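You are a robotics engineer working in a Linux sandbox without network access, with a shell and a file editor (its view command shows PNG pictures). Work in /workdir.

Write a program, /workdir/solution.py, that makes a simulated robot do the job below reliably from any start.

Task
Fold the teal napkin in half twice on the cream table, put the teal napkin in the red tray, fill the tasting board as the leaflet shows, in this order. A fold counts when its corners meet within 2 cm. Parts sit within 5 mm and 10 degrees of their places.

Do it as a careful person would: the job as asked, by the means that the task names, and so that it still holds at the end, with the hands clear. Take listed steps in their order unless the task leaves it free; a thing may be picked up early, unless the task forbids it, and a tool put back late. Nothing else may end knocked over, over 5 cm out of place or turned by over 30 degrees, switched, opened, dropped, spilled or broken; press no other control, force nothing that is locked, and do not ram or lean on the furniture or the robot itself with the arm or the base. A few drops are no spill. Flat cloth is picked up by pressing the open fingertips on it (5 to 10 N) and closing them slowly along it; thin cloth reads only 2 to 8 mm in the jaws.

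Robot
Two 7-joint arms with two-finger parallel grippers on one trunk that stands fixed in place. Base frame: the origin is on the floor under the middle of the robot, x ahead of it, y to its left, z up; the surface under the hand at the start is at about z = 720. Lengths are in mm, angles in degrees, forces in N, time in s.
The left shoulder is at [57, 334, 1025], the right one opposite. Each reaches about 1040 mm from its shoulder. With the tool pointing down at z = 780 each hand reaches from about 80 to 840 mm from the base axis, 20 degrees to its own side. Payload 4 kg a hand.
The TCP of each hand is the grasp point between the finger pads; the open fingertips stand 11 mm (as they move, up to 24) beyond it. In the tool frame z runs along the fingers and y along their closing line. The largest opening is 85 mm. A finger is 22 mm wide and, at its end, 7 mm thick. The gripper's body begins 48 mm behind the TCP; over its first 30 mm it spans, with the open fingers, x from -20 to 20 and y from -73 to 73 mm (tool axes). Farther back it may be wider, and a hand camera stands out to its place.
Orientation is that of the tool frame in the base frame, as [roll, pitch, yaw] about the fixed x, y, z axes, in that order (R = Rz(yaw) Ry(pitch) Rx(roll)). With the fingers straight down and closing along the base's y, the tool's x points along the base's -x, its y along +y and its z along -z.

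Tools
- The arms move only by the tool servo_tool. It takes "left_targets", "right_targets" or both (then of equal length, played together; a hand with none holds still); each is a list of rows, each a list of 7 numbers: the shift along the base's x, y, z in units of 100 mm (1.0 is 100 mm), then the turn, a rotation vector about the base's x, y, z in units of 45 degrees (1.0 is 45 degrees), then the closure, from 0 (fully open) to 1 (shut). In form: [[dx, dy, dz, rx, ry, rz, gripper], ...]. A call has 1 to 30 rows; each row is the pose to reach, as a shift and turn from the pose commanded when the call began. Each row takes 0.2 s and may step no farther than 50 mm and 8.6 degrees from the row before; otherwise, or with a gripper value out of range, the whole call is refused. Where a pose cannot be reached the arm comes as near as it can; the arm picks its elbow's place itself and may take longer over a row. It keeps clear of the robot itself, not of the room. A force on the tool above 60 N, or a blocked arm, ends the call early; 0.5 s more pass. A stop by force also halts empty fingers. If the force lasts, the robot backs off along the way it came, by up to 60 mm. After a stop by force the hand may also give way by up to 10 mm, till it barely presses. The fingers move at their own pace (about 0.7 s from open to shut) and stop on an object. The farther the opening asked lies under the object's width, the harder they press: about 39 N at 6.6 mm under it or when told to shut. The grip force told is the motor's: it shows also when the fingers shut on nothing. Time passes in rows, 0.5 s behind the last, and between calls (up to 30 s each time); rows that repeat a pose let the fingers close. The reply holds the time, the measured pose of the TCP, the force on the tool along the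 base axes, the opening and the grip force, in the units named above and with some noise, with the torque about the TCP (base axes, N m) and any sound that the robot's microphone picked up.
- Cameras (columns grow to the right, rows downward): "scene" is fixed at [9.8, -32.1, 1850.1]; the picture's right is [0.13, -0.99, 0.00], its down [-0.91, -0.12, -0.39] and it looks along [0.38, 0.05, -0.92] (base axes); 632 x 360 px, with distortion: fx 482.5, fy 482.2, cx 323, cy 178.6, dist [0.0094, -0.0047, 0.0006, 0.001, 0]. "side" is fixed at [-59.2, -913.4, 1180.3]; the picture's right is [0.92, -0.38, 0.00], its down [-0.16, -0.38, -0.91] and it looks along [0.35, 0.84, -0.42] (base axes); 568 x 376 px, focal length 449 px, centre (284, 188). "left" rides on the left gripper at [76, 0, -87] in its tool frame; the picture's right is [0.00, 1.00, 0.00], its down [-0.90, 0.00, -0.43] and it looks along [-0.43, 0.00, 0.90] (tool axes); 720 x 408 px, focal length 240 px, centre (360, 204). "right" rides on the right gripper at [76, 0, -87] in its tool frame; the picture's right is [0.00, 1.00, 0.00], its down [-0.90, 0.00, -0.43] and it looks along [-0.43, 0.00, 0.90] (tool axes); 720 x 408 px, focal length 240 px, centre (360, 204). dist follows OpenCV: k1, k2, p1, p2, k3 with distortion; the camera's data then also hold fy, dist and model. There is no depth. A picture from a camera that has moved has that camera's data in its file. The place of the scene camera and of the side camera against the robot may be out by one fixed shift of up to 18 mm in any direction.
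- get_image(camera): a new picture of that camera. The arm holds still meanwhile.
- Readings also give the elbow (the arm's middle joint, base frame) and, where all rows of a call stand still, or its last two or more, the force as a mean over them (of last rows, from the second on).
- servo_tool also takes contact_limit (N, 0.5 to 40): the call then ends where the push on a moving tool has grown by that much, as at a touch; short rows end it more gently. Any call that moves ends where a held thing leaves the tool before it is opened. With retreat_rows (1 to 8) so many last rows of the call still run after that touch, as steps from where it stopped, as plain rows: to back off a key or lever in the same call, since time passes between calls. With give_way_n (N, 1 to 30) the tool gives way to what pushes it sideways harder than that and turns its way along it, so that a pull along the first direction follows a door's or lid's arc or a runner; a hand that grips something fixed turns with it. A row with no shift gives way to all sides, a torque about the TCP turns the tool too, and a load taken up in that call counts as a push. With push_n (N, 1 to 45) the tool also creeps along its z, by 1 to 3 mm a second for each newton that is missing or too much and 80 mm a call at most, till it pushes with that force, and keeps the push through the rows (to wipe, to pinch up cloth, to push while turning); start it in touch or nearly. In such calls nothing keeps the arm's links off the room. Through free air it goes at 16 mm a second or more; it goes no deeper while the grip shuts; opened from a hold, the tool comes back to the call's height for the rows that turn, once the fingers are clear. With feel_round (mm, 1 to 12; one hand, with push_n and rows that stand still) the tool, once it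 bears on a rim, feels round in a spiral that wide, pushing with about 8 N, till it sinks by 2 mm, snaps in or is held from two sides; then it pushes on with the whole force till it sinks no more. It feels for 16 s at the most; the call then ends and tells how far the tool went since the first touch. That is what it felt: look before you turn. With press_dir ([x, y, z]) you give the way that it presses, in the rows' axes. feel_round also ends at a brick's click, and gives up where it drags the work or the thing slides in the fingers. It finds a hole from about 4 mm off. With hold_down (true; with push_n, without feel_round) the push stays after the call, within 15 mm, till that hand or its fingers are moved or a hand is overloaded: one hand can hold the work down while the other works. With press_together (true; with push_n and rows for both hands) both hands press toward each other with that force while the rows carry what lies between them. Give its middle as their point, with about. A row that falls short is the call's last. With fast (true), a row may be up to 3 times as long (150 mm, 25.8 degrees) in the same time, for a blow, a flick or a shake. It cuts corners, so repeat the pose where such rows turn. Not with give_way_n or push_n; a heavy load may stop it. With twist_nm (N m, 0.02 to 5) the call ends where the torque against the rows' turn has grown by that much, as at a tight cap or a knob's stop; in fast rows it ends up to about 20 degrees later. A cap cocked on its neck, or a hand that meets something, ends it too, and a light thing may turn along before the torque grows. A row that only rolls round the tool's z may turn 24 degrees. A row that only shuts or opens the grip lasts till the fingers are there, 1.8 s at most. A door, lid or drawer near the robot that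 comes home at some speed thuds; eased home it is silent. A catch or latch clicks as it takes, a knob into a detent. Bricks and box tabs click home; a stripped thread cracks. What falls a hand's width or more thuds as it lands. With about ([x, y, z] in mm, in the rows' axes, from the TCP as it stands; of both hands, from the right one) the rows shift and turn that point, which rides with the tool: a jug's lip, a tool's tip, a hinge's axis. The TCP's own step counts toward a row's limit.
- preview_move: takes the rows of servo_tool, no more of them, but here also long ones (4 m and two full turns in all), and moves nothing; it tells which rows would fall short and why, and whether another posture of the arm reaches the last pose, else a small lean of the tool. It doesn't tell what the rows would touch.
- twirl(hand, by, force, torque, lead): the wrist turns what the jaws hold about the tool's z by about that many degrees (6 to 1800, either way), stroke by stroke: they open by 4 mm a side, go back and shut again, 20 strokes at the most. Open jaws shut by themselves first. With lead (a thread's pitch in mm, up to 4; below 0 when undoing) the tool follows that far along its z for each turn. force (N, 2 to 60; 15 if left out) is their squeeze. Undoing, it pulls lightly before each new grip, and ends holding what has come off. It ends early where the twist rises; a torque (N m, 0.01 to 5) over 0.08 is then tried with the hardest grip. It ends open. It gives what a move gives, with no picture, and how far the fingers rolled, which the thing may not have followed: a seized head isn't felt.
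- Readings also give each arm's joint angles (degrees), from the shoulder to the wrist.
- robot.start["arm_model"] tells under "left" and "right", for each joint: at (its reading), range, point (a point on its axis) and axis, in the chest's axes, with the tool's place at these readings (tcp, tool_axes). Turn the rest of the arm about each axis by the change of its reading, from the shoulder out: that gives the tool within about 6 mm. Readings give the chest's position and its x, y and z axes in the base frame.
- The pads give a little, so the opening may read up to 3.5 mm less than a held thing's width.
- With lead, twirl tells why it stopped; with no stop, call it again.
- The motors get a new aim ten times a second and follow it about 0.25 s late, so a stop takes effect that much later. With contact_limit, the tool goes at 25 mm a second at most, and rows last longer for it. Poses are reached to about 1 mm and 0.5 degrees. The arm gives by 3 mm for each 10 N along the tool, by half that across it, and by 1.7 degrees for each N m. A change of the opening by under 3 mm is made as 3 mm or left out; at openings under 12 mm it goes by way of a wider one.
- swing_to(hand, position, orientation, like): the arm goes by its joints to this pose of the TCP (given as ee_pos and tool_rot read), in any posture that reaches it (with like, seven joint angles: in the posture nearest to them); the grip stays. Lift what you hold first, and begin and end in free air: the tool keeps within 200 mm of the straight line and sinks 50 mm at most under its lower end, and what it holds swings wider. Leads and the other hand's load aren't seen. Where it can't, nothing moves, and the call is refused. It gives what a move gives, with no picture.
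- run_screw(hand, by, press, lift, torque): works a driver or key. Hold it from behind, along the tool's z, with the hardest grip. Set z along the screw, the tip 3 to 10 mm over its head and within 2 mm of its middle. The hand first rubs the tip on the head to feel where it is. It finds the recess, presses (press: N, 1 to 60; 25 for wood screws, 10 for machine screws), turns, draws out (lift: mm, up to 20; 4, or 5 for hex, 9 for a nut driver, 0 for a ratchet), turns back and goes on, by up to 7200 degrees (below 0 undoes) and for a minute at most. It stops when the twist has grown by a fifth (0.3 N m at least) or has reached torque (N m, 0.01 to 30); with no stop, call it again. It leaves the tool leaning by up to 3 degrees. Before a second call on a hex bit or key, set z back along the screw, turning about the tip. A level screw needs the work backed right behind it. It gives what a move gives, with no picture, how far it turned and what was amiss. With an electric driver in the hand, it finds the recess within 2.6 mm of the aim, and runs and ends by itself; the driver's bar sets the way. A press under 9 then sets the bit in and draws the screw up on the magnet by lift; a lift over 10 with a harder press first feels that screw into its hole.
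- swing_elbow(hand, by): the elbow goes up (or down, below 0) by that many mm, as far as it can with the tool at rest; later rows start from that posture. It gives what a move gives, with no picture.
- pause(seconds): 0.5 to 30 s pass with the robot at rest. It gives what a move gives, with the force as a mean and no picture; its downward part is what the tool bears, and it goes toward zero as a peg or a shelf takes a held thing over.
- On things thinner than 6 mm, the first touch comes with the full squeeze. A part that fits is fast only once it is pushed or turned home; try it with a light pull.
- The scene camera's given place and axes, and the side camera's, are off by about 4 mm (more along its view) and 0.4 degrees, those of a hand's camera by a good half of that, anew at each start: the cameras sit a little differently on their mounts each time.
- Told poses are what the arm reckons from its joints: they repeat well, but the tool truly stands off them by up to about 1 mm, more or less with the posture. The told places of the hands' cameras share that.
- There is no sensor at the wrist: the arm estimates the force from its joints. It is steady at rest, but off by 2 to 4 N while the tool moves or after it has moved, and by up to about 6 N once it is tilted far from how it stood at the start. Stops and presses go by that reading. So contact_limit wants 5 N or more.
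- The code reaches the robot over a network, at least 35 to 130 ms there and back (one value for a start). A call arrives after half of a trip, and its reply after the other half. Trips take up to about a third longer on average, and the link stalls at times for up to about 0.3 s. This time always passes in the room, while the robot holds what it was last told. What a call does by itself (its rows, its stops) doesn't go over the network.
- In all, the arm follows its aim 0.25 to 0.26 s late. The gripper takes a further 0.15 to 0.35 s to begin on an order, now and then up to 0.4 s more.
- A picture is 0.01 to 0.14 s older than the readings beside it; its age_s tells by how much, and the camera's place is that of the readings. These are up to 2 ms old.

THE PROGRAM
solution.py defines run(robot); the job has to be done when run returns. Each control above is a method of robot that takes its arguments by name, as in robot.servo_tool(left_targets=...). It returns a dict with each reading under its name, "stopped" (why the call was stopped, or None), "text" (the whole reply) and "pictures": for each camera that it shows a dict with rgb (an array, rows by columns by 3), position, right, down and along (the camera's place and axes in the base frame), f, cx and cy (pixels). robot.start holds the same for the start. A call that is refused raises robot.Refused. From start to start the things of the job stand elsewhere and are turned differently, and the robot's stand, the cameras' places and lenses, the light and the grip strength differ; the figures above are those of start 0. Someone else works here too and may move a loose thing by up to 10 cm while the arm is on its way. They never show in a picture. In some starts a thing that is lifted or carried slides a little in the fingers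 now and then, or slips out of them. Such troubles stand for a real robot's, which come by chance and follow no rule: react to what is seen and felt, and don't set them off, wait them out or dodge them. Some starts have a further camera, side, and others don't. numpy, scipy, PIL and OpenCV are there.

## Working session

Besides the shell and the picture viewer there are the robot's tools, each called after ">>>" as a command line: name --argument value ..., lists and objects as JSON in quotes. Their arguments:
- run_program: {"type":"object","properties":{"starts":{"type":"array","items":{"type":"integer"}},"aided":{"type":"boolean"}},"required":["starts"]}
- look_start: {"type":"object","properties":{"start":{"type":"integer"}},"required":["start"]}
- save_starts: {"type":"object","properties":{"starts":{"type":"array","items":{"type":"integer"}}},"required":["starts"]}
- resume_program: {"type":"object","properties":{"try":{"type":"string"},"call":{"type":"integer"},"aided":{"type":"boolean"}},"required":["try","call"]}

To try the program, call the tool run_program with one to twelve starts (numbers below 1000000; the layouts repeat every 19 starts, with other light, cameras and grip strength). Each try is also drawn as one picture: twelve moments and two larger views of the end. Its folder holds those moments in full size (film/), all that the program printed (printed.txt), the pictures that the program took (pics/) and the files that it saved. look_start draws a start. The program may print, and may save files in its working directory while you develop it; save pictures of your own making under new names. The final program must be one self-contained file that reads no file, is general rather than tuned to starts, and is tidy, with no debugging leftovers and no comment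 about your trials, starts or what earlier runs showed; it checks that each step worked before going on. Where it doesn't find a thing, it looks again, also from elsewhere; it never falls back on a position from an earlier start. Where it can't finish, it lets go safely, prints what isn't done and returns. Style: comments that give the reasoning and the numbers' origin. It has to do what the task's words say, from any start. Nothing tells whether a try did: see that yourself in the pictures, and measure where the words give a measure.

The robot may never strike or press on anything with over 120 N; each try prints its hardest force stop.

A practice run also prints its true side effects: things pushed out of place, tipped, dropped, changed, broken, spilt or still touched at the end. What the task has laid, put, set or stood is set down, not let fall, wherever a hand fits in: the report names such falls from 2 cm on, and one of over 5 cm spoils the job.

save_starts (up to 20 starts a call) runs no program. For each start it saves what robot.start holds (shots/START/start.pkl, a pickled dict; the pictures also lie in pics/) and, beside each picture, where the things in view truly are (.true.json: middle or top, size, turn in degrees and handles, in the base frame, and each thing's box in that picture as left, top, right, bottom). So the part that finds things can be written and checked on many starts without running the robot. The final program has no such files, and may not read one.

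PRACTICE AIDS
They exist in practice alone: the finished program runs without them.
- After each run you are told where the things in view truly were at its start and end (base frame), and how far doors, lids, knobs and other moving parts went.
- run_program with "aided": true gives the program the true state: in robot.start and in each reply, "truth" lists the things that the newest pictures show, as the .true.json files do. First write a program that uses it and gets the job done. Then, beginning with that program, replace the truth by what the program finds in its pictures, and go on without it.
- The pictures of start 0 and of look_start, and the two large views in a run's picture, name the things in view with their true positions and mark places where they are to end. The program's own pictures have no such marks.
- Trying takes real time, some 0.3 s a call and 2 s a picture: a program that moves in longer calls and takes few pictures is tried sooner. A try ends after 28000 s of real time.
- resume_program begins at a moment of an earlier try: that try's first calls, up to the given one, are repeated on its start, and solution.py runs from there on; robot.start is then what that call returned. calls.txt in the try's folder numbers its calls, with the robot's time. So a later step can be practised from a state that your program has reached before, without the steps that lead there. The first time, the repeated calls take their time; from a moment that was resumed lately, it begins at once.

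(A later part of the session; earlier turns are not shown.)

>>> run_program --starts '[1950,1951,1952,1953,1954,1955,1956,1957,1958,1959,1960,1961]' --aided true

```text
start 1950: the program crashed; ended at 0 s after 0 calls; force stops 0; side effects: none; picture: runs/070_start1950/film.png
truly, at the start (base frame, mm): teal napkin middle [441.0, 6.0, 739.0], its own corners [[462.0, 109.0, 721.0], [499.0, -1.0, 721.0], [499.0, -73.0, 721.0], [361.0, -4.0, 721.0]], 22% lying open; cream table top [505.0, 0.0, 720.0], turned -90.0 degrees; red tray top [534.0, -298.0, 724.0], turned -87.0 degrees; vanilla taster middle [425.0, 345.0, 750.0], turned -78.0 degrees; wafer roll middle [535.0, 415.0, 762.0], turned -85.0 degrees; gelato spoon middle [544.0, 296.0, 771.0], turned -85.0 degrees; strawberry taster middle [442.0, 240.0, 750.0], turned 10.0 degrees; wafer roll middle [538.0, 376.0, 762.0], turned -85.0 degrees; gelato spoon middle [547.0, 256.0, 771.0], turned -85.0 degrees; chocolate taster middle [433.0, 520.0, 750.0], turned -49.0 degrees; wafer roll middle [541.0, 336.0, 762.0], turned -85.0 degrees; gelato spoon middle [550.0, 216.0, 771.0], turned -85.0 degrees; table number middle [554.0, 176.0, 771.0], turned -85.0 degrees; tasting leaflet middle [695.0, 423.0, 853.0], turned -90.0 degrees; garnish rack middle [544.0, 296.0, 734.0], turned -85.0 degrees; tasting board middle [330.0, 325.0, 730.0], turned -90.0 degrees
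truly, at the end (base frame, mm): teal napkin middle [441.0, 6.0, 739.0], its own corners [[462.0, 109.0, 721.0], [499.0, -1.0, 721.0], [499.0, -73.0, 721.0], [361.0, -4.0, 721.0]], 22% lying open; cream table top [505.0, 0.0, 720.0], turned -90.0 degrees; red tray top [534.0, -298.0, 724.0], turned -87.0 degrees; vanilla taster middle [425.0, 345.0, 750.0], turned -78.0 degrees; wafer roll middle [535.0, 415.0, 762.0], turned -85.0 degrees; gelato spoon middle [544.0, 296.0, 771.0], turned -85.0 degrees; strawberry taster middle [442.0, 240.0, 750.0], turned 10.0 degrees; wafer roll middle [538.0, 376.0, 762.0], turned -85.0 degrees; gelato spoon middle [547.0, 256.0, 771.0], turned -85.0 degrees; chocolate taster middle [433.0, 520.0, 750.0], turned -49.0 degrees; wafer roll middle [541.0, 336.0, 762.0], turned -85.0 degrees; gelato spoon middle [550.0, 216.0, 771.0], turned -85.0 degrees; table number middle [554.0, 176.0, 771.0], turned -85.0 degrees; tasting leaflet middle [695.0, 423.0, 853.0], turned -90.0 degrees; garnish rack middle [544.0, 296.0, 734.0], turned -85.0 degrees; tasting board middle [330.0, 325.0, 730.0], turned -90.0 degrees
Traceback (most recent call last):
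  File "solution.py", line 2420, in run
    try: run0(robot)
         ^^^^
NameError: name 'run0' is not defined. Did you mean: 'run'?

start 1951: the program crashed; ended at 0 s after 0 calls; force stops 0; side effects: none; picture: runs/070_start1951/film.png
truly, at the start (base frame, mm): teal napkin middle [453.0, -124.0, 737.0], its own corners [[494.0, -6.0, 721.0], [536.0, -108.0, 721.0], [510.0, -204.0, 721.0], [367.0, -139.0, 721.0]], 28% lying open; cream table top [505.0, -100.0, 720.0], turned -90.0 degrees; red tray top [446.0, -395.0, 724.0], turned -54.0 degrees; vanilla taster middle [441.0, 301.0, 750.0], turned -80.0 degrees; wafer roll middle [557.0, 304.0, 762.0], turned -94.0 degrees; gelato spoon middle [550.0, 184.0, 771.0], turned -94.0 degrees; strawberry taster middle [440.0, 146.0, 750.0], turned -158.0 degrees; wafer roll middle [555.0, 264.0, 762.0], turned -94.0 degrees; gelato spoon middle [547.0, 144.0, 771.0], turned -94.0 degrees; chocolate taster middle [453.0, 36.0, 750.0], turned -125.0 degrees; wafer roll middle [552.0, 224.0, 762.0], turned -94.0 degrees; gelato spoon middle [544.0, 104.0, 771.0], turned -94.0 degrees; table number middle [542.0, 64.0, 771.0], turned -94.0 degrees; garnish rack middle [550.0, 184.0, 734.0], turned -94.0 degrees; tasting leaflet middle [699.0, 310.0, 853.0], turned -90.0 degrees; tasting board middle [330.0, 225.0, 730.0], turned -90.0 degrees
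truly, at the end (base frame, mm): teal napkin middle [453.0, -124.0, 737.0], its own corners [[494.0, -6.0, 721.0], [536.0, -108.0, 721.0], [510.0, -204.0, 721.0], [367.0, -139.0, 721.0]], 28% lying open; cream table top [505.0, -100.0, 720.0], turned -90.0 degrees; red tray top [446.0, -395.0, 724.0], turned -54.0 degrees; vanilla taster middle [441.0, 301.0, 750.0], turned -80.0 degrees; wafer roll middle [557.0, 304.0, 762.0], turned -94.0 degrees; gelato spoon middle [550.0, 184.0, 771.0], turned -94.0 degrees; strawberry taster middle [440.0, 146.0, 750.0], turned -158.0 degrees; wafer roll middle [555.0, 264.0, 762.0], turned -94.0 degrees; gelato spoon middle [547.0, 144.0, 771.0], turned -94.0 degrees; chocolate taster middle [453.0, 36.0, 750.0], turned -125.0 degrees; wafer roll middle [552.0, 224.0, 762.0], turned -94.0 degrees; gelato spoon middle [544.0, 104.0, 771.0], turned -94.0 degrees; table number middle [542.0, 64.0, 771.0], turned -94.0 degrees; garnish rack middle [550.0, 184.0, 734.0], turned -94.0 degrees; tasting leaflet middle [699.0, 310.0, 853.0], turned -90.0 degrees; tasting board middle [330.0, 225.0, 730.0], turned -90.0 degrees
Traceback (most recent call last):
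  File "solution.py", line 2420, in run
    try: run0(robot)
         ^^^^
NameError: name 'run0' is not defined. Did you mean: 'run'?

start 1952: the program crashed; ended at 0 s after 0 calls; force stops 0; side effects: none; picture: runs/070_start1952/film.png
truly, at the start (base frame, mm): teal napkin middle [423.0, -102.0, 739.0], its own corners [[463.0, -1.0, 722.0], [467.0, -107.0, 721.0], [434.0, -214.0, 721.0], [340.0, -65.0, 721.0]], 23% lying open; cream table top [505.0, -100.0, 720.0], turned -90.0 degrees; red tray top [465.0, -477.0, 724.0], turned -106.0 degrees; vanilla taster middle [472.0, 372.0, 750.0], turned -89.0 degrees; wafer roll middle [551.0, 352.0, 762.0], turned -92.0 degrees; gelato spoon middle [547.0, 232.0, 771.0], turned -92.0 degrees; strawberry taster middle [467.0, 100.0, 750.0], turned -32.0 degrees; wafer roll middle [550.0, 312.0, 762.0], turned -92.0 degrees; gelato spoon middle [546.0, 192.0, 771.0], turned -92.0 degrees; chocolate taster middle [441.0, 265.0, 750.0], turned 2.0 degrees; wafer roll middle [549.0, 272.0, 762.0], turned -92.0 degrees; gelato spoon middle [545.0, 152.0, 771.0], turned -92.0 degrees; table number middle [544.0, 112.0, 771.0], turned -92.0 degrees; tasting leaflet middle [694.0, 302.0, 853.0], turned -90.0 degrees; garnish rack middle [547.0, 232.0, 734.0], turned -92.0 degrees; tasting board middle [330.0, 225.0, 730.0], turned -90.0 degrees
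truly, at the end (base frame, mm): teal napkin middle [423.0, -102.0, 739.0], its own corners [[463.0, -1.0, 722.0], [467.0, -107.0, 721.0], [434.0, -214.0, 721.0], [340.0, -65.0, 721.0]], 23% lying open; cream table top [505.0, -100.0, 720.0], turned -90.0 degrees; red tray top [465.0, -477.0, 724.0], turned -106.0 degrees; vanilla taster middle [472.0, 372.0, 750.0], turned -89.0 degrees; wafer roll middle [551.0, 352.0, 762.0], turned -92.0 degrees; gelato spoon middle [547.0, 232.0, 771.0], turned -92.0 degrees; strawberry taster middle [467.0, 100.0, 750.0], turned -32.0 degrees; wafer roll middle [550.0, 312.0, 762.0], turned -92.0 degrees; gelato spoon middle [546.0, 192.0, 771.0], turned -92.0 degrees; chocolate taster middle [441.0, 265.0, 750.0], turned 2.0 degrees; wafer roll middle [549.0, 272.0, 762.0], turned -92.0 degrees; gelato spoon middle [545.0, 152.0, 771.0], turned -92.0 degrees; table number middle [544.0, 112.0, 771.0], turned -92.0 degrees; tasting leaflet middle [694.0, 302.0, 853.0], turned -90.0 degrees; garnish rack middle [547.0, 232.0, 734.0], turned -92.0 degrees; tasting board middle [330.0, 225.0, 730.0], turned -90.0 degrees
Traceback (most recent call last):
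  File "solution.py", line 2420, in run
    try: run0(robot)
         ^^^^
NameError: name 'run0' is not defined. Did you mean: 'run'?

start 1953: the program crashed; ended at 0 s after 0 calls; force stops 0; side effects: none; picture: runs/070_start1953/film.png
truly, at the start (base frame, mm): teal napkin middle [423.0, -144.0, 739.0], its own corners [[463.0, -40.0, 721.0], [467.0, -159.0, 721.0], [450.0, -233.0, 721.0], [359.0, -139.0, 721.0]], 20% lying open; cream table top [505.0, -100.0, 720.0], turned -90.0 degrees; red tray top [582.0, -417.0, 724.0], turned -107.0 degrees; vanilla taster middle [431.0, 245.0, 750.0], turned 162.0 degrees; wafer roll middle [534.0, 290.0, 762.0], turned -91.0 degrees; gelato spoon middle [532.0, 170.0, 771.0], turned -91.0 degrees; strawberry taster middle [381.0, 11.0, 750.0], turned 133.0 degrees; wafer roll middle [534.0, 250.0, 762.0], turned -91.0 degrees; gelato spoon middle [531.0, 130.0, 771.0], turned -91.0 degrees; chocolate taster middle [528.0, 411.0, 750.0], turned 159.0 degrees; wafer roll middle [533.0, 210.0, 762.0], turned -91.0 degrees; gelato spoon middle [531.0, 90.0, 771.0], turned -91.0 degrees; table number middle [530.0, 50.0, 771.0], turned -91.0 degrees; tasting leaflet middle [702.0, 297.0, 853.0], turned -90.0 degrees; garnish rack middle [532.0, 170.0, 734.0], turned -91.0 degrees; tasting board middle [330.0, 225.0, 730.0], turned -90.0 degrees
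truly, at the end (base frame, mm): teal napkin middle [423.0, -144.0, 739.0], its own corners [[463.0, -40.0, 721.0], [467.0, -159.0, 721.0], [450.0, -233.0, 721.0], [359.0, -139.0, 721.0]], 20% lying open; cream table top [505.0, -100.0, 720.0], turned -90.0 degrees; red tray top [582.0, -417.0, 724.0], turned -107.0 degrees; vanilla taster middle [431.0, 245.0, 750.0], turned 162.0 degrees; wafer roll middle [534.0, 290.0, 762.0], turned -91.0 degrees; gelato spoon middle [532.0, 170.0, 771.0], turned -91.0 degrees; strawberry taster middle [381.0, 11.0, 750.0], turned 133.0 degrees; wafer roll middle [534.0, 250.0, 762.0], turned -91.0 degrees; gelato spoon middle [531.0, 130.0, 771.0], turned -91.0 degrees; chocolate taster middle [528.0, 411.0, 750.0], turned 159.0 degrees; wafer roll middle [533.0, 210.0, 762.0], turned -91.0 degrees; gelato spoon middle [531.0, 90.0, 771.0], turned -91.0 degrees; table number middle [530.0, 50.0, 771.0], turned -91.0 degrees; tasting leaflet middle [702.0, 297.0, 853.0], turned -90.0 degrees; garnish rack middle [532.0, 170.0, 734.0], turned -91.0 degrees; tasting board middle [330.0, 225.0, 730.0], turned -90.0 degrees
Traceback (most recent call last):
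  File "solution.py", line 2420, in run
    try: run0(robot)
         ^^^^
NameError: name 'run0' is not defined. Did you mean: 'run'?

start 1954: the program crashed; ended at 0 s after 0 calls; force stops 0; side effects: none; picture: runs/070_start1954/film.png
truly, at the start (base frame, mm): teal napkin middle [537.0, -74.0, 740.0], its own corners [[588.0, 44.0, 721.0], [589.0, -83.0, 721.0], [589.0, -176.0, 721.0], [446.0, -34.0, 726.0]], 25% lying open; cream table top [605.0, -100.0, 720.0], turned -90.0 degrees; red tray top [628.0, -392.0, 724.0], turned -68.0 degrees; vanilla taster middle [529.0, 180.0, 750.0], turned -154.0 degrees; wafer roll middle [645.0, 320.0, 762.0], turned -92.0 degrees; gelato spoon middle [640.0, 200.0, 771.0], turned -92.0 degrees; strawberry taster middle [468.0, 424.0, 750.0], turned -81.0 degrees; wafer roll middle [643.0, 280.0, 762.0], turned -92.0 degrees; gelato spoon middle [639.0, 160.0, 771.0], turned -92.0 degrees; chocolate taster middle [554.0, 290.0, 750.0], turned 44.0 degrees; wafer roll middle [642.0, 240.0, 762.0], turned -92.0 degrees; gelato spoon middle [637.0, 120.0, 771.0], turned -92.0 degrees; table number middle [636.0, 80.0, 771.0], turned -92.0 degrees; tasting board middle [430.0, 225.0, 730.0], turned -90.0 degrees; garnish rack middle [640.0, 200.0, 734.0], turned -92.0 degrees; tasting leaflet middle [793.0, 311.0, 853.0], turned -92.0 degrees
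truly, at the end (base frame, mm): teal napkin middle [537.0, -74.0, 740.0], its own corners [[588.0, 44.0, 721.0], [589.0, -83.0, 721.0], [589.0, -176.0, 721.0], [446.0, -34.0, 726.0]], 25% lying open; cream table top [605.0, -100.0, 720.0], turned -90.0 degrees; red tray top [628.0, -392.0, 724.0], turned -68.0 degrees; vanilla taster middle [529.0, 180.0, 750.0], turned -154.0 degrees; wafer roll middle [645.0, 320.0, 762.0], turned -92.0 degrees; gelato spoon middle [640.0, 200.0, 771.0], turned -92.0 degrees; strawberry taster middle [468.0, 424.0, 750.0], turned -81.0 degrees; wafer roll middle [643.0, 280.0, 762.0], turned -92.0 degrees; gelato spoon middle [639.0, 160.0, 771.0], turned -92.0 degrees; chocolate taster middle [554.0, 290.0, 750.0], turned 44.0 degrees; wafer roll middle [642.0, 240.0, 762.0], turned -92.0 degrees; gelato spoon middle [637.0, 120.0, 771.0], turned -92.0 degrees; table number middle [636.0, 80.0, 771.0], turned -92.0 degrees; tasting board middle [430.0, 225.0, 730.0], turned -90.0 degrees; garnish rack middle [640.0, 200.0, 734.0], turned -92.0 degrees; tasting leaflet middle [793.0, 311.0, 853.0], turned -92.0 degrees
Traceback (most recent call last):
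  File "solution.py", line 2420, in run
    try: run0(robot)
         ^^^^
NameError: name 'run0' is not defined. Did you mean: 'run'?

start 1955: the program crashed; ended at 0 s after 0 calls; force stops 0; side effects: none; picture: runs/070_start1955/film.png
truly, at the start (base frame, mm): teal napkin middle [605.0, -165.0, 740.0], its own corners [[636.0, -47.0, 721.0], [671.0, -148.0, 721.0], [661.0, -231.0, 721.0], [495.0, -160.0, 722.0]], 23% lying open; cream table top [655.0, -150.0, 720.0], turned -90.0 degrees; red tray top [627.0, -420.0, 724.0], turned -102.0 degrees; vanilla taster middle [593.0, 200.0, 750.0], turned -117.0 degrees; wafer roll middle [690.0, 302.0, 762.0], turned -86.0 degrees; gelato spoon middle [698.0, 182.0, 771.0], turned -86.0 degrees; strawberry taster middle [601.0, 11.0, 750.0], turned 69.0 degrees; wafer roll middle [692.0, 262.0, 762.0], turned -86.0 degrees; gelato spoon middle [701.0, 142.0, 771.0], turned -86.0 degrees; chocolate taster middle [604.0, 341.0, 750.0], turned -65.0 degrees; wafer roll middle [695.0, 222.0, 762.0], turned -86.0 degrees; gelato spoon middle [704.0, 103.0, 771.0], turned -86.0 degrees; table number middle [707.0, 63.0, 771.0], turned -86.0 degrees; red tray middle [627.0, -420.0, 730.0], turned -102.0 degrees; tasting board middle [480.0, 175.0, 730.0], turned -90.0 degrees; garnish rack middle [698.0, 182.0, 734.0], turned -86.0 degrees
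truly, at the end (base frame, mm): teal napkin middle [605.0, -165.0, 740.0], its own corners [[636.0, -47.0, 721.0], [671.0, -148.0, 721.0], [661.0, -231.0, 721.0], [495.0, -160.0, 722.0]], 23% lying open; cream table top [655.0, -150.0, 720.0], turned -90.0 degrees; red tray top [627.0, -420.0, 724.0], turned -102.0 degrees; vanilla taster middle [593.0, 200.0, 750.0], turned -117.0 degrees; wafer roll middle [690.0, 302.0, 762.0], turned -86.0 degrees; gelato spoon middle [698.0, 182.0, 771.0], turned -86.0 degrees; strawberry taster middle [601.0, 11.0, 750.0], turned 69.0 degrees; wafer roll middle [692.0, 262.0, 762.0], turned -86.0 degrees; gelato spoon middle [701.0, 142.0, 771.0], turned -86.0 degrees; chocolate taster middle [604.0, 341.0, 750.0], turned -65.0 degrees; wafer roll middle [695.0, 222.0, 762.0], turned -86.0 degrees; gelato spoon middle [704.0, 103.0, 771.0], turned -86.0 degrees; table number middle [707.0, 63.0, 771.0], turned -86.0 degrees; red tray middle [627.0, -420.0, 730.0], turned -102.0 degrees; tasting board middle [480.0, 175.0, 730.0], turned -90.0 degrees; garnish rack middle [698.0, 182.0, 734.0], turned -86.0 degrees
Traceback (most recent call last):
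  File "solution.py", line 2420, in run
    try: run0(robot)
         ^^^^
NameError: name 'run0' is not defined. Did you mean: 'run'?

start 1956: the program crashed; ended at 0 s after 0 calls; force stops 0; side effects: none; picture: runs/070_start1956/film.png
truly, at the start (base frame, mm): teal napkin middle [452.0, -35.0, 738.0], its own corners [[484.0, 67.0, 721.0], [494.0, -45.0, 721.0], [479.0, -130.0, 721.0], [398.0, -30.0, 721.0]], 23% lying open; cream table top [555.0, -50.0, 720.0], turned -90.0 degrees; red tray top [596.0, -350.0, 724.0], turned -66.0 degrees; vanilla taster middle [418.0, 81.0, 750.0], turned 39.0 degrees; wafer roll middle [587.0, 377.0, 762.0], turned -90.0 degrees; gelato spoon middle [586.0, 257.0, 771.0], turned -90.0 degrees; strawberry taster middle [518.0, 446.0, 750.0], turned 93.0 degrees; wafer roll middle [586.0, 337.0, 762.0], turned -90.0 degrees; gelato spoon middle [585.0, 217.0, 771.0], turned -90.0 degrees; chocolate taster middle [504.0, 366.0, 750.0], turned 1.0 degrees; wafer roll middle [586.0, 297.0, 762.0], turned -90.0 degrees; gelato spoon middle [585.0, 177.0, 771.0], turned -90.0 degrees; table number middle [585.0, 137.0, 771.0], turned -90.0 degrees; garnish rack middle [586.0, 257.0, 734.0], turned -90.0 degrees; tasting leaflet middle [744.0, 374.0, 853.0], turned -90.0 degrees; tasting board middle [380.0, 275.0, 730.0], turned -90.0 degrees
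truly, at the end (base frame, mm): teal napkin middle [452.0, -35.0, 738.0], its own corners [[484.0, 67.0, 721.0], [494.0, -45.0, 721.0], [479.0, -130.0, 721.0], [398.0, -30.0, 721.0]], 23% lying open; cream table top [555.0, -50.0, 720.0], turned -90.0 degrees; red tray top [596.0, -350.0, 724.0], turned -66.0 degrees; vanilla taster middle [418.0, 81.0, 750.0], turned 39.0 degrees; wafer roll middle [587.0, 377.0, 762.0], turned -90.0 degrees; gelato spoon middle [586.0, 257.0, 771.0], turned -90.0 degrees; strawberry taster middle [518.0, 446.0, 750.0], turned 93.0 degrees; wafer roll middle [586.0, 337.0, 762.0], turned -90.0 degrees; gelato spoon middle [585.0, 217.0, 771.0], turned -90.0 degrees; chocolate taster middle [504.0, 366.0, 750.0], turned 1.0 degrees; wafer roll middle [586.0, 297.0, 762.0], turned -90.0 degrees; gelato spoon middle [585.0, 177.0, 771.0], turned -90.0 degrees; table number middle [585.0, 137.0, 771.0], turned -90.0 degrees; garnish rack middle [586.0, 257.0, 734.0], turned -90.0 degrees; tasting leaflet middle [744.0, 374.0, 853.0], turned -90.0 degrees; tasting board middle [380.0, 275.0, 730.0], turned -90.0 degrees
Traceback (most recent call last):
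  File "solution.py", line 2420, in run
    try: run0(robot)
         ^^^^
NameError: name 'run0' is not defined. Did you mean: 'run'?

start 1957: the program crashed; ended at 0 s after 0 calls; force stops 0; side effects: none; picture: runs/070_start1957/film.png
truly, at the start (base frame, mm): teal napkin middle [493.0, -136.0, 740.0], its own corners [[496.0, -26.0, 721.0], [550.0, -143.0, 739.0], [552.0, -195.0, 721.0], [437.0, -163.0, 721.0]], 21% lying open; cream table top [505.0, -100.0, 720.0], turned -90.0 degrees; red tray top [384.0, -403.0, 724.0], turned -84.0 degrees; vanilla taster middle [428.0, 224.0, 750.0], turned 161.0 degrees; wafer roll middle [557.0, 356.0, 762.0], turned -95.0 degrees; gelato spoon middle [547.0, 237.0, 771.0], turned -95.0 degrees; strawberry taster middle [460.0, 82.0, 750.0], turned -44.0 degrees; wafer roll middle [554.0, 317.0, 762.0], turned -95.0 degrees; gelato spoon middle [543.0, 197.0, 771.0], turned -95.0 degrees; chocolate taster middle [466.0, 393.0, 750.0], turned 99.0 degrees; wafer roll middle [550.0, 277.0, 762.0], turned -95.0 degrees; gelato spoon middle [540.0, 157.0, 771.0], turned -95.0 degrees; table number middle [536.0, 117.0, 771.0], turned -95.0 degrees; garnish rack middle [547.0, 237.0, 734.0], turned -95.0 degrees; tasting leaflet middle [699.0, 310.0, 853.0], turned -90.0 degrees; tasting board middle [330.0, 225.0, 730.0], turned -90.0 degrees
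truly, at the end (base frame, mm): teal napkin middle [493.0, -136.0, 740.0], its own corners [[496.0, -26.0, 721.0], [550.0, -143.0, 739.0], [552.0, -195.0, 721.0], [437.0, -163.0, 721.0]], 21% lying open; cream table top [505.0, -100.0, 720.0], turned -90.0 degrees; red tray top [384.0, -403.0, 724.0], turned -84.0 degrees; vanilla taster middle [428.0, 224.0, 750.0], turned 161.0 degrees; wafer roll middle [557.0, 356.0, 762.0], turned -95.0 degrees; gelato spoon middle [547.0, 237.0, 771.0], turned -95.0 degrees; strawberry taster middle [460.0, 82.0, 750.0], turned -44.0 degrees; wafer roll middle [554.0, 317.0, 762.0], turned -95.0 degrees; gelato spoon middle [543.0, 197.0, 771.0], turned -95.0 degrees; chocolate taster middle [466.0, 393.0, 750.0], turned 99.0 degrees; wafer roll middle [550.0, 277.0, 762.0], turned -95.0 degrees; gelato spoon middle [540.0, 157.0, 771.0], turned -95.0 degrees; table number middle [536.0, 117.0, 771.0], turned -95.0 degrees; garnish rack middle [547.0, 237.0, 734.0], turned -95.0 degrees; tasting leaflet middle [699.0, 310.0, 853.0], turned -90.0 degrees; tasting board middle [330.0, 225.0, 730.0], turned -90.0 degrees
Traceback (most recent call last):
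  File "solution.py", line 2420, in run
    try: run0(robot)
         ^^^^
NameError: name 'run0' is not defined. Did you mean: 'run'?

start 1958: the program crashed; ended at 0 s after 0 calls; force stops 0; side effects: none; picture: runs/070_start1958/film.png
truly, at the start (base frame, mm): teal napkin middle [507.0, -193.0, 739.0], its own corners [[541.0, -91.0, 721.0], [561.0, -199.0, 721.0], [555.0, -270.0, 724.0], [454.0, -186.0, 720.0]], 20% lying open; cream table top [655.0, -150.0, 720.0], turned -90.0 degrees; red tray top [736.0, -493.0, 724.0], turned -129.0 degrees; vanilla taster middle [578.0, 171.0, 750.0], turned 170.0 degrees; wafer roll middle [680.0, 295.0, 762.0], turned -90.0 degrees; gelato spoon middle [680.0, 175.0, 771.0], turned -90.0 degrees; strawberry taster middle [688.0, -39.0, 750.0], turned -178.0 degrees; wafer roll middle [680.0, 255.0, 762.0], turned -90.0 degrees; gelato spoon middle [680.0, 135.0, 771.0], turned -90.0 degrees; chocolate taster middle [565.0, -16.0, 750.0], turned -111.0 degrees; wafer roll middle [680.0, 215.0, 762.0], turned -90.0 degrees; gelato spoon middle [680.0, 95.0, 771.0], turned -90.0 degrees; table number middle [680.0, 55.0, 771.0], turned -90.0 degrees; tasting board middle [480.0, 175.0, 730.0], turned -90.0 degrees; garnish rack middle [680.0, 175.0, 734.0], turned -90.0 degrees; tasting leaflet middle [849.0, 208.0, 853.0], turned -89.0 degrees
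truly, at the end (base frame, mm): teal napkin middle [507.0, -193.0, 739.0], its own corners [[541.0, -91.0, 721.0], [561.0, -199.0, 721.0], [555.0, -270.0, 724.0], [454.0, -186.0, 720.0]], 20% lying open; cream table top [655.0, -150.0, 720.0], turned -90.0 degrees; red tray top [736.0, -493.0, 724.0], turned -129.0 degrees; vanilla taster middle [578.0, 171.0, 750.0], turned 170.0 degrees; wafer roll middle [680.0, 295.0, 762.0], turned -90.0 degrees; gelato spoon middle [680.0, 175.0, 771.0], turned -90.0 degrees; strawberry taster middle [688.0, -39.0, 750.0], turned -178.0 degrees; wafer roll middle [680.0, 255.0, 762.0], turned -90.0 degrees; gelato spoon middle [680.0, 135.0, 771.0], turned -90.0 degrees; chocolate taster middle [565.0, -16.0, 750.0], turned -111.0 degrees; wafer roll middle [680.0, 215.0, 762.0], turned -90.0 degrees; gelato spoon middle [680.0, 95.0, 771.0], turned -90.0 degrees; table number middle [680.0, 55.0, 771.0], turned -90.0 degrees; tasting board middle [480.0, 175.0, 730.0], turned -90.0 degrees; garnish rack middle [680.0, 175.0, 734.0], turned -90.0 degrees; tasting leaflet middle [849.0, 208.0, 853.0], turned -89.0 degrees
Traceback (most recent call last):
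  File "solution.py", line 2420, in run
    try: run0(robot)
         ^^^^
NameError: name 'run0' is not defined. Did you mean: 'run'?

start 1959: the program crashed; ended at 0 s after 0 calls; force stops 0; side effects: none; picture: runs/070_start1959/film.png
truly, at the start (base frame, mm): teal napkin middle [542.0, -59.0, 744.0], its own corners [[565.0, 52.0, 721.0], [595.0, -68.0, 721.0], [599.0, -140.0, 721.0], [452.0, -46.0, 721.0]], 22% lying open; cream table top [655.0, -50.0, 720.0], turned -90.0 degrees; red tray top [677.0, -361.0, 724.0], turned -80.0 degrees; vanilla taster middle [579.0, 274.0, 750.0], turned -81.0 degrees; wafer roll middle [697.0, 405.0, 762.0], turned -91.0 degrees; gelato spoon middle [695.0, 285.0, 771.0], turned -91.0 degrees; strawberry taster middle [594.0, 84.0, 750.0], turned -123.0 degrees; wafer roll middle [697.0, 365.0, 762.0], turned -91.0 degrees; gelato spoon middle [694.0, 245.0, 771.0], turned -91.0 degrees; chocolate taster middle [579.0, 384.0, 750.0], turned -68.0 degrees; wafer roll middle [696.0, 325.0, 762.0], turned -91.0 degrees; gelato spoon middle [693.0, 205.0, 771.0], turned -91.0 degrees; table number middle [693.0, 165.0, 771.0], turned -91.0 degrees; tasting board middle [480.0, 275.0, 730.0], turned -90.0 degrees
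truly, at the end (base frame, mm): teal napkin middle [542.0, -59.0, 744.0], its own corners [[565.0, 52.0, 721.0], [595.0, -68.0, 721.0], [599.0, -140.0, 721.0], [452.0, -46.0, 721.0]], 22% lying open; cream table top [655.0, -50.0, 720.0], turned -90.0 degrees; red tray top [677.0, -361.0, 724.0], turned -80.0 degrees; vanilla taster middle [579.0, 274.0, 750.0], turned -81.0 degrees; wafer roll middle [697.0, 405.0, 762.0], turned -91.0 degrees; gelato spoon middle [695.0, 285.0, 771.0], turned -91.0 degrees; strawberry taster middle [594.0, 84.0, 750.0], turned -123.0 degrees; wafer roll middle [697.0, 365.0, 762.0], turned -91.0 degrees; gelato spoon middle [694.0, 245.0, 771.0], turned -91.0 degrees; chocolate taster middle [579.0, 384.0, 750.0], turned -68.0 degrees; wafer roll middle [696.0, 325.0, 762.0], turned -91.0 degrees; gelato spoon middle [693.0, 205.0, 771.0], turned -91.0 degrees; table number middle [693.0, 165.0, 771.0], turned -91.0 degrees; tasting board middle [480.0, 275.0, 730.0], turned -90.0 degrees
Traceback (most recent call last):
  File "solution.py", line 2420, in run
    try: run0(robot)
         ^^^^
NameError: name 'run0' is not defined. Did you mean: 'run'?

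start 1960: the program crashed; ended at 0 s after 0 calls; force stops 0; side effects: none; picture: runs/070_start1960/film.png
truly, at the start (base frame, mm): teal napkin middle [469.0, -175.0, 739.0], its own corners [[497.0, -67.0, 723.0], [520.0, -173.0, 721.0], [522.0, -272.0, 721.0], [367.0, -143.0, 721.0]], 25% lying open; cream table top [505.0, -100.0, 720.0], turned -90.0 degrees; red tray top [440.0, -415.0, 724.0], turned -104.0 degrees; vanilla taster middle [439.0, 100.0, 750.0], turned -82.0 degrees; wafer roll middle [549.0, 326.0, 762.0], turned -88.0 degrees; gelato spoon middle [553.0, 206.0, 771.0], turned -88.0 degrees; strawberry taster middle [582.0, -15.0, 750.0], turned -145.0 degrees; wafer roll middle [551.0, 286.0, 762.0], turned -88.0 degrees; gelato spoon middle [554.0, 166.0, 771.0], turned -88.0 degrees; chocolate taster middle [407.0, 409.0, 750.0], turned -86.0 degrees; wafer roll middle [552.0, 246.0, 762.0], turned -88.0 degrees; gelato spoon middle [556.0, 126.0, 771.0], turned -88.0 degrees; table number middle [557.0, 86.0, 771.0], turned -88.0 degrees; tasting leaflet middle [699.0, 294.0, 853.0], turned -91.0 degrees; garnish rack middle [553.0, 206.0, 734.0], turned -88.0 degrees; tasting board middle [330.0, 225.0, 730.0], turned -90.0 degrees
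truly, at the end (base frame, mm): teal napkin middle [469.0, -175.0, 739.0], its own corners [[497.0, -67.0, 723.0], [520.0, -173.0, 721.0], [522.0, -272.0, 721.0], [367.0, -143.0, 721.0]], 25% lying open; cream table top [505.0, -100.0, 720.0], turned -90.0 degrees; red tray top [440.0, -415.0, 724.0], turned -104.0 degrees; vanilla taster middle [439.0, 100.0, 750.0], turned -82.0 degrees; wafer roll middle [549.0, 326.0, 762.0], turned -88.0 degrees; gelato spoon middle [553.0, 206.0, 771.0], turned -88.0 degrees; strawberry taster middle [582.0, -15.0, 750.0], turned -145.0 degrees; wafer roll middle [551.0, 286.0, 762.0], turned -88.0 degrees; gelato spoon middle [554.0, 166.0, 771.0], turned -88.0 degrees; chocolate taster middle [407.0, 409.0, 750.0], turned -86.0 degrees; wafer roll middle [552.0, 246.0, 762.0], turned -88.0 degrees; gelato spoon middle [556.0, 126.0, 771.0], turned -88.0 degrees; table number middle [557.0, 86.0, 771.0], turned -88.0 degrees; tasting leaflet middle [699.0, 294.0, 853.0], turned -91.0 degrees; garnish rack middle [553.0, 206.0, 734.0], turned -88.0 degrees; tasting board middle [330.0, 225.0, 730.0], turned -90.0 degrees
Traceback (most recent call last):
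  File "solution.py", line 2420, in run
    try: run0(robot)
         ^^^^
NameError: name 'run0' is not defined. Did you mean: 'run'?

start 1961: the program crashed; ended at 0 s after 0 calls; force stops 0; side effects: none; picture: runs/070_start1961/film.png
truly, at the start (base frame, mm): teal napkin middle [445.0, -61.0, 741.0], its own corners [[471.0, 35.0, 724.0], [496.0, -65.0, 721.0], [480.0, -162.0, 721.0], [361.0, -45.0, 721.0]], 24% lying open; cream table top [555.0, 0.0, 720.0], turned -90.0 degrees; red tray top [434.0, -349.0, 724.0], turned -116.0 degrees; vanilla taster middle [483.0, 348.0, 750.0], turned -89.0 degrees; wafer roll middle [597.0, 360.0, 762.0], turned -88.0 degrees; gelato spoon middle [601.0, 240.0, 771.0], turned -88.0 degrees; strawberry taster middle [472.0, 147.0, 750.0], turned 139.0 degrees; wafer roll middle [598.0, 320.0, 762.0], turned -88.0 degrees; gelato spoon middle [602.0, 200.0, 771.0], turned -88.0 degrees; chocolate taster middle [569.0, 456.0, 750.0], turned -1.0 degrees; wafer roll middle [600.0, 280.0, 762.0], turned -88.0 degrees; gelato spoon middle [604.0, 160.0, 771.0], turned -88.0 degrees; table number middle [605.0, 120.0, 771.0], turned -88.0 degrees; tasting board middle [380.0, 325.0, 730.0], turned -90.0 degrees; tasting leaflet middle [749.0, 410.0, 853.0], turned -90.0 degrees; garnish rack middle [601.0, 240.0, 734.0], turned -88.0 degrees
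truly, at the end (base frame, mm): teal napkin middle [445.0, -61.0, 741.0], its own corners [[471.0, 35.0, 724.0], [496.0, -65.0, 721.0], [480.0, -162.0, 721.0], [361.0, -45.0, 721.0]], 24% lying open; cream table top [555.0, 0.0, 720.0], turned -90.0 degrees; red tray top [434.0, -349.0, 724.0], turned -116.0 degrees; vanilla taster middle [483.0, 348.0, 750.0], turned -89.0 degrees; wafer roll middle [597.0, 360.0, 762.0], turned -88.0 degrees; gelato spoon middle [601.0, 240.0, 771.0], turned -88.0 degrees; strawberry taster middle [472.0, 147.0, 750.0], turned 139.0 degrees; wafer roll middle [598.0, 320.0, 762.0], turned -88.0 degrees; gelato spoon middle [602.0, 200.0, 771.0], turned -88.0 degrees; chocolate taster middle [569.0, 456.0, 750.0], turned -1.0 degrees; wafer roll middle [600.0, 280.0, 762.0], turned -88.0 degrees; gelato spoon middle [604.0, 160.0, 771.0], turned -88.0 degrees; table number middle [605.0, 120.0, 771.0], turned -88.0 degrees; tasting board middle [380.0, 325.0, 730.0], turned -90.0 degrees; tasting leaflet middle [749.0, 410.0, 853.0], turned -90.0 degrees; garnish rack middle [601.0, 240.0, 734.0], turned -88.0 degrees
Traceback (most recent call last):
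  File "solution.py", line 2420, in run
    try: run0(robot)
         ^^^^
NameError: name 'run0' is not defined. Did you mean: 'run'?
```

```bash
cd /workdir; cat build.sh src/h_run.py exp/e13.py; cat m1.py
```

```text
#!/bin/bash
cd /workdir; cat src/*.py > solution.py; for f in "$@"; do cat exp/$f.py >> solution.py; done; python3 -m py_compile solution.py; date


# --------------------------------------------------------------------- job

def run(robot):
    job = Job(Arms(robot), Room())
    scout = Scout(job)
    tray, parts, undone = Tray(job, scout), Parts(job, scout), []

    def attempt(what, action):
        try:
            action()
            dbg.log('DONE', what, job.arms.reply['clock'], dbg.now())  #D
            return True
        except GiveUp as why:
            undone.append(f"{what}: {why}")
            dbg.log('GIVEUP', undone[-1])  #D
            return False

    def make_room():
        napkin.centre = scout.survey().centre
        napkin.choose_spot()
        tray.clear_away(napkin.work_area(), napkin.centre)

    def set_tasters_aside():
        try:
            parts.clear_away(napkin.spot)
        finally:
            parts.put_back()

    napkin = Napkin(job, tray, None)
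    if attempt("the whole job", make_room):
        if dbg.var('napkin', 1):  #D
         attempt("clearing the table", set_tasters_aside)
         if attempt("folding the napkin", napkin.fold_twice):
            attempt("putting the napkin in the tray", lambda: job.retry(napkin.into_tray, lambda: job.lift("right")))
        attempt("putting the tray back", lambda: tray.put_back(napkin.centre))
        if dbg.var('board', 1):  #D
         attempt("filling the board", lambda: undone.extend(parts.fill()))
        for hand in HANDS:
            attempt(f"clearing the {hand} hand", lambda: job.park(hand))
    dbg.truth('END', 'scene')  #D
    print("Not done: " + "; ".join(undone) if undone else "The job is done.")
run0=run; Arms=X
Dbg.now=lambda s:time.strftime('%M:%S')
def run(robot):
    k=start_no(); dbg.cap=400; dbg.cap2=900; dbg.V=dict(napkin=not 1900<=k<3800,board=k>=1900,op=(50.,64.)[k%2]); log('V',dbg.V)
    try: run0(robot)
    except Limit: log('LIMIT')
import sys,os; sys.path.insert(0,'/workdir'); os.makedirs('/tmp/mk_start0',exist_ok=True); os.chdir('/tmp/mk_start0')
import numpy as np, solution as S, mock, ds
O=dict(ni=S.Napkin.__init__,ji=S.Job.__init__,sl=S.Napkin.slide,ff=S.Parts.find_foot,lo=S.Parts.lower,gr=S.Parts.grasp,it=S.Napkin.iron)
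for K in map(int,sys.argv[1:]):
    k=K%19; S.start_no=lambda:K; T=ds.full(k)
    print('start',K); open('log.txt','w'); S.dbg.a=None; m=mock.Mock(k); st={}; m.start['truth']=T
    def ini(s,job,t,c): O['ni'](s,job,t,c); st['n']=s
    def ji(s,a,r): O['ji'](s,a,r); st['room']=m.room=r
    S.Napkin.__init__=ini; S.Job.__init__=ji
    def match(views,name,centre,reach,yaw=0,turn=0,slots=None,allowed=None):
        if name in st['room'].things: return st['room'].things[name],1
        t=ds.named(T,S.dbg.NAMES.get(name,name+' taster')); size,h,r=S.SHAPES[name]
        if not t: return S.Box(st['room'].table.place((194,400)),0,size,h,r),1
        return S.Box(ds.pos(t[0]),S.wrap(t[0]['yaw'],90),size,h,r),1
    S.match=match; S.View.hole=lambda s,mouth,r,w=6:mouth; S.dbg.contrast=0; S.View.peg_end=lambda s,foot,r:foot; S.dbg.band=0; S.rate=lambda *a:np.ones(1); S.LAYER=0.5
    def grasp(s,pose,foot,w,*r): m.part=w; O['gr'](s,pose,foot,w,*r)
    def lower(s,mouth,turn,depth,f=7): return O['lo'](s,mouth,turn,min(depth,12),f)
    S.Parts.grasp=grasp; S.Parts.lower=lower
    heap=ds.pos(ds.named(T,'teal napkin')[0])[:2]+np.array([[0,110],[60,20],[50,-70],[-60,-80],[-70,30]])
    def render(fs):
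        n=st.get('n')
        if n is None or n.spot is None: return heap
        sp=n.spot
        if 'first_fold' in fs or 'turn_lengthwise' in fs: st['tr']=st['room'].things['tray'].centre.round()
        if 'fan_out' in fs: st['p']=n.tips('right')[:2]+np.array([[0,0],[70,210],[80,320],[0,400],[-85,315],[-70,190]] if K>=3800 else [[0,0],[-80,200],[-80,260],[(90,-70)[K%2],405],[70,150]] if K%2==0 else [[0,0],[-70,150],[-70,405],[80,260],[80,200]])
        elif 'tent' in fs and 'look_left' in fs:
            h=n.tips('right')[:2]; st['p']=h+np.array([[0,0],[-234,200],[-40,430],[0,390]])@sp.axes; st['flat']=1
        elif 'take_corner' in fs: pass
        elif 'square_up' in fs or 'first_fold' in fs: st['p']=sp.corners()
        elif 'spread' in fs: st['p']=sp.corners()+[[6,6],[0,0],[-6,-6],[0,0]] if st.get('flat') else st.get('p',heap)
        elif ('second_fold' in fs or 'turn_lengthwise' in fs) and 'fold' not in fs:
            st['p']=S.Box(n.centre,sp.yaw,(146,315),0).corners() if not st.get('slid') else S.Box(n.centre,0,(315,146),0).corners()
        elif n.spine is not None and 'into_tray' in fs and 'folded' in fs and st.get('ironed'): st['p']=S.Box(n.centre,S.bearing(n.spine),(150,150),0).corners()
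        elif n.spine is not None: st['p']=S.Box(n.centre,S.bearing(n.spine),(150,150),0).corners()
        return st.get('p',heap)
    def slide(s,*a): O['sl'](s,*a); st['slid']=1
    S.Napkin.slide=slide; m.render=render
    S.run(m)
    t=st['room'].things['tray']; n=st['n']; print('   edge',round(st['room'].near_edge),'tray',t.centre.round(),round(t.yaw),'cleared',st.get('tr'))
    print('  ',[l.strip()[:90] for l in open('log.txt') if l.startswith(('spot','SETB','GIVE'))])
```

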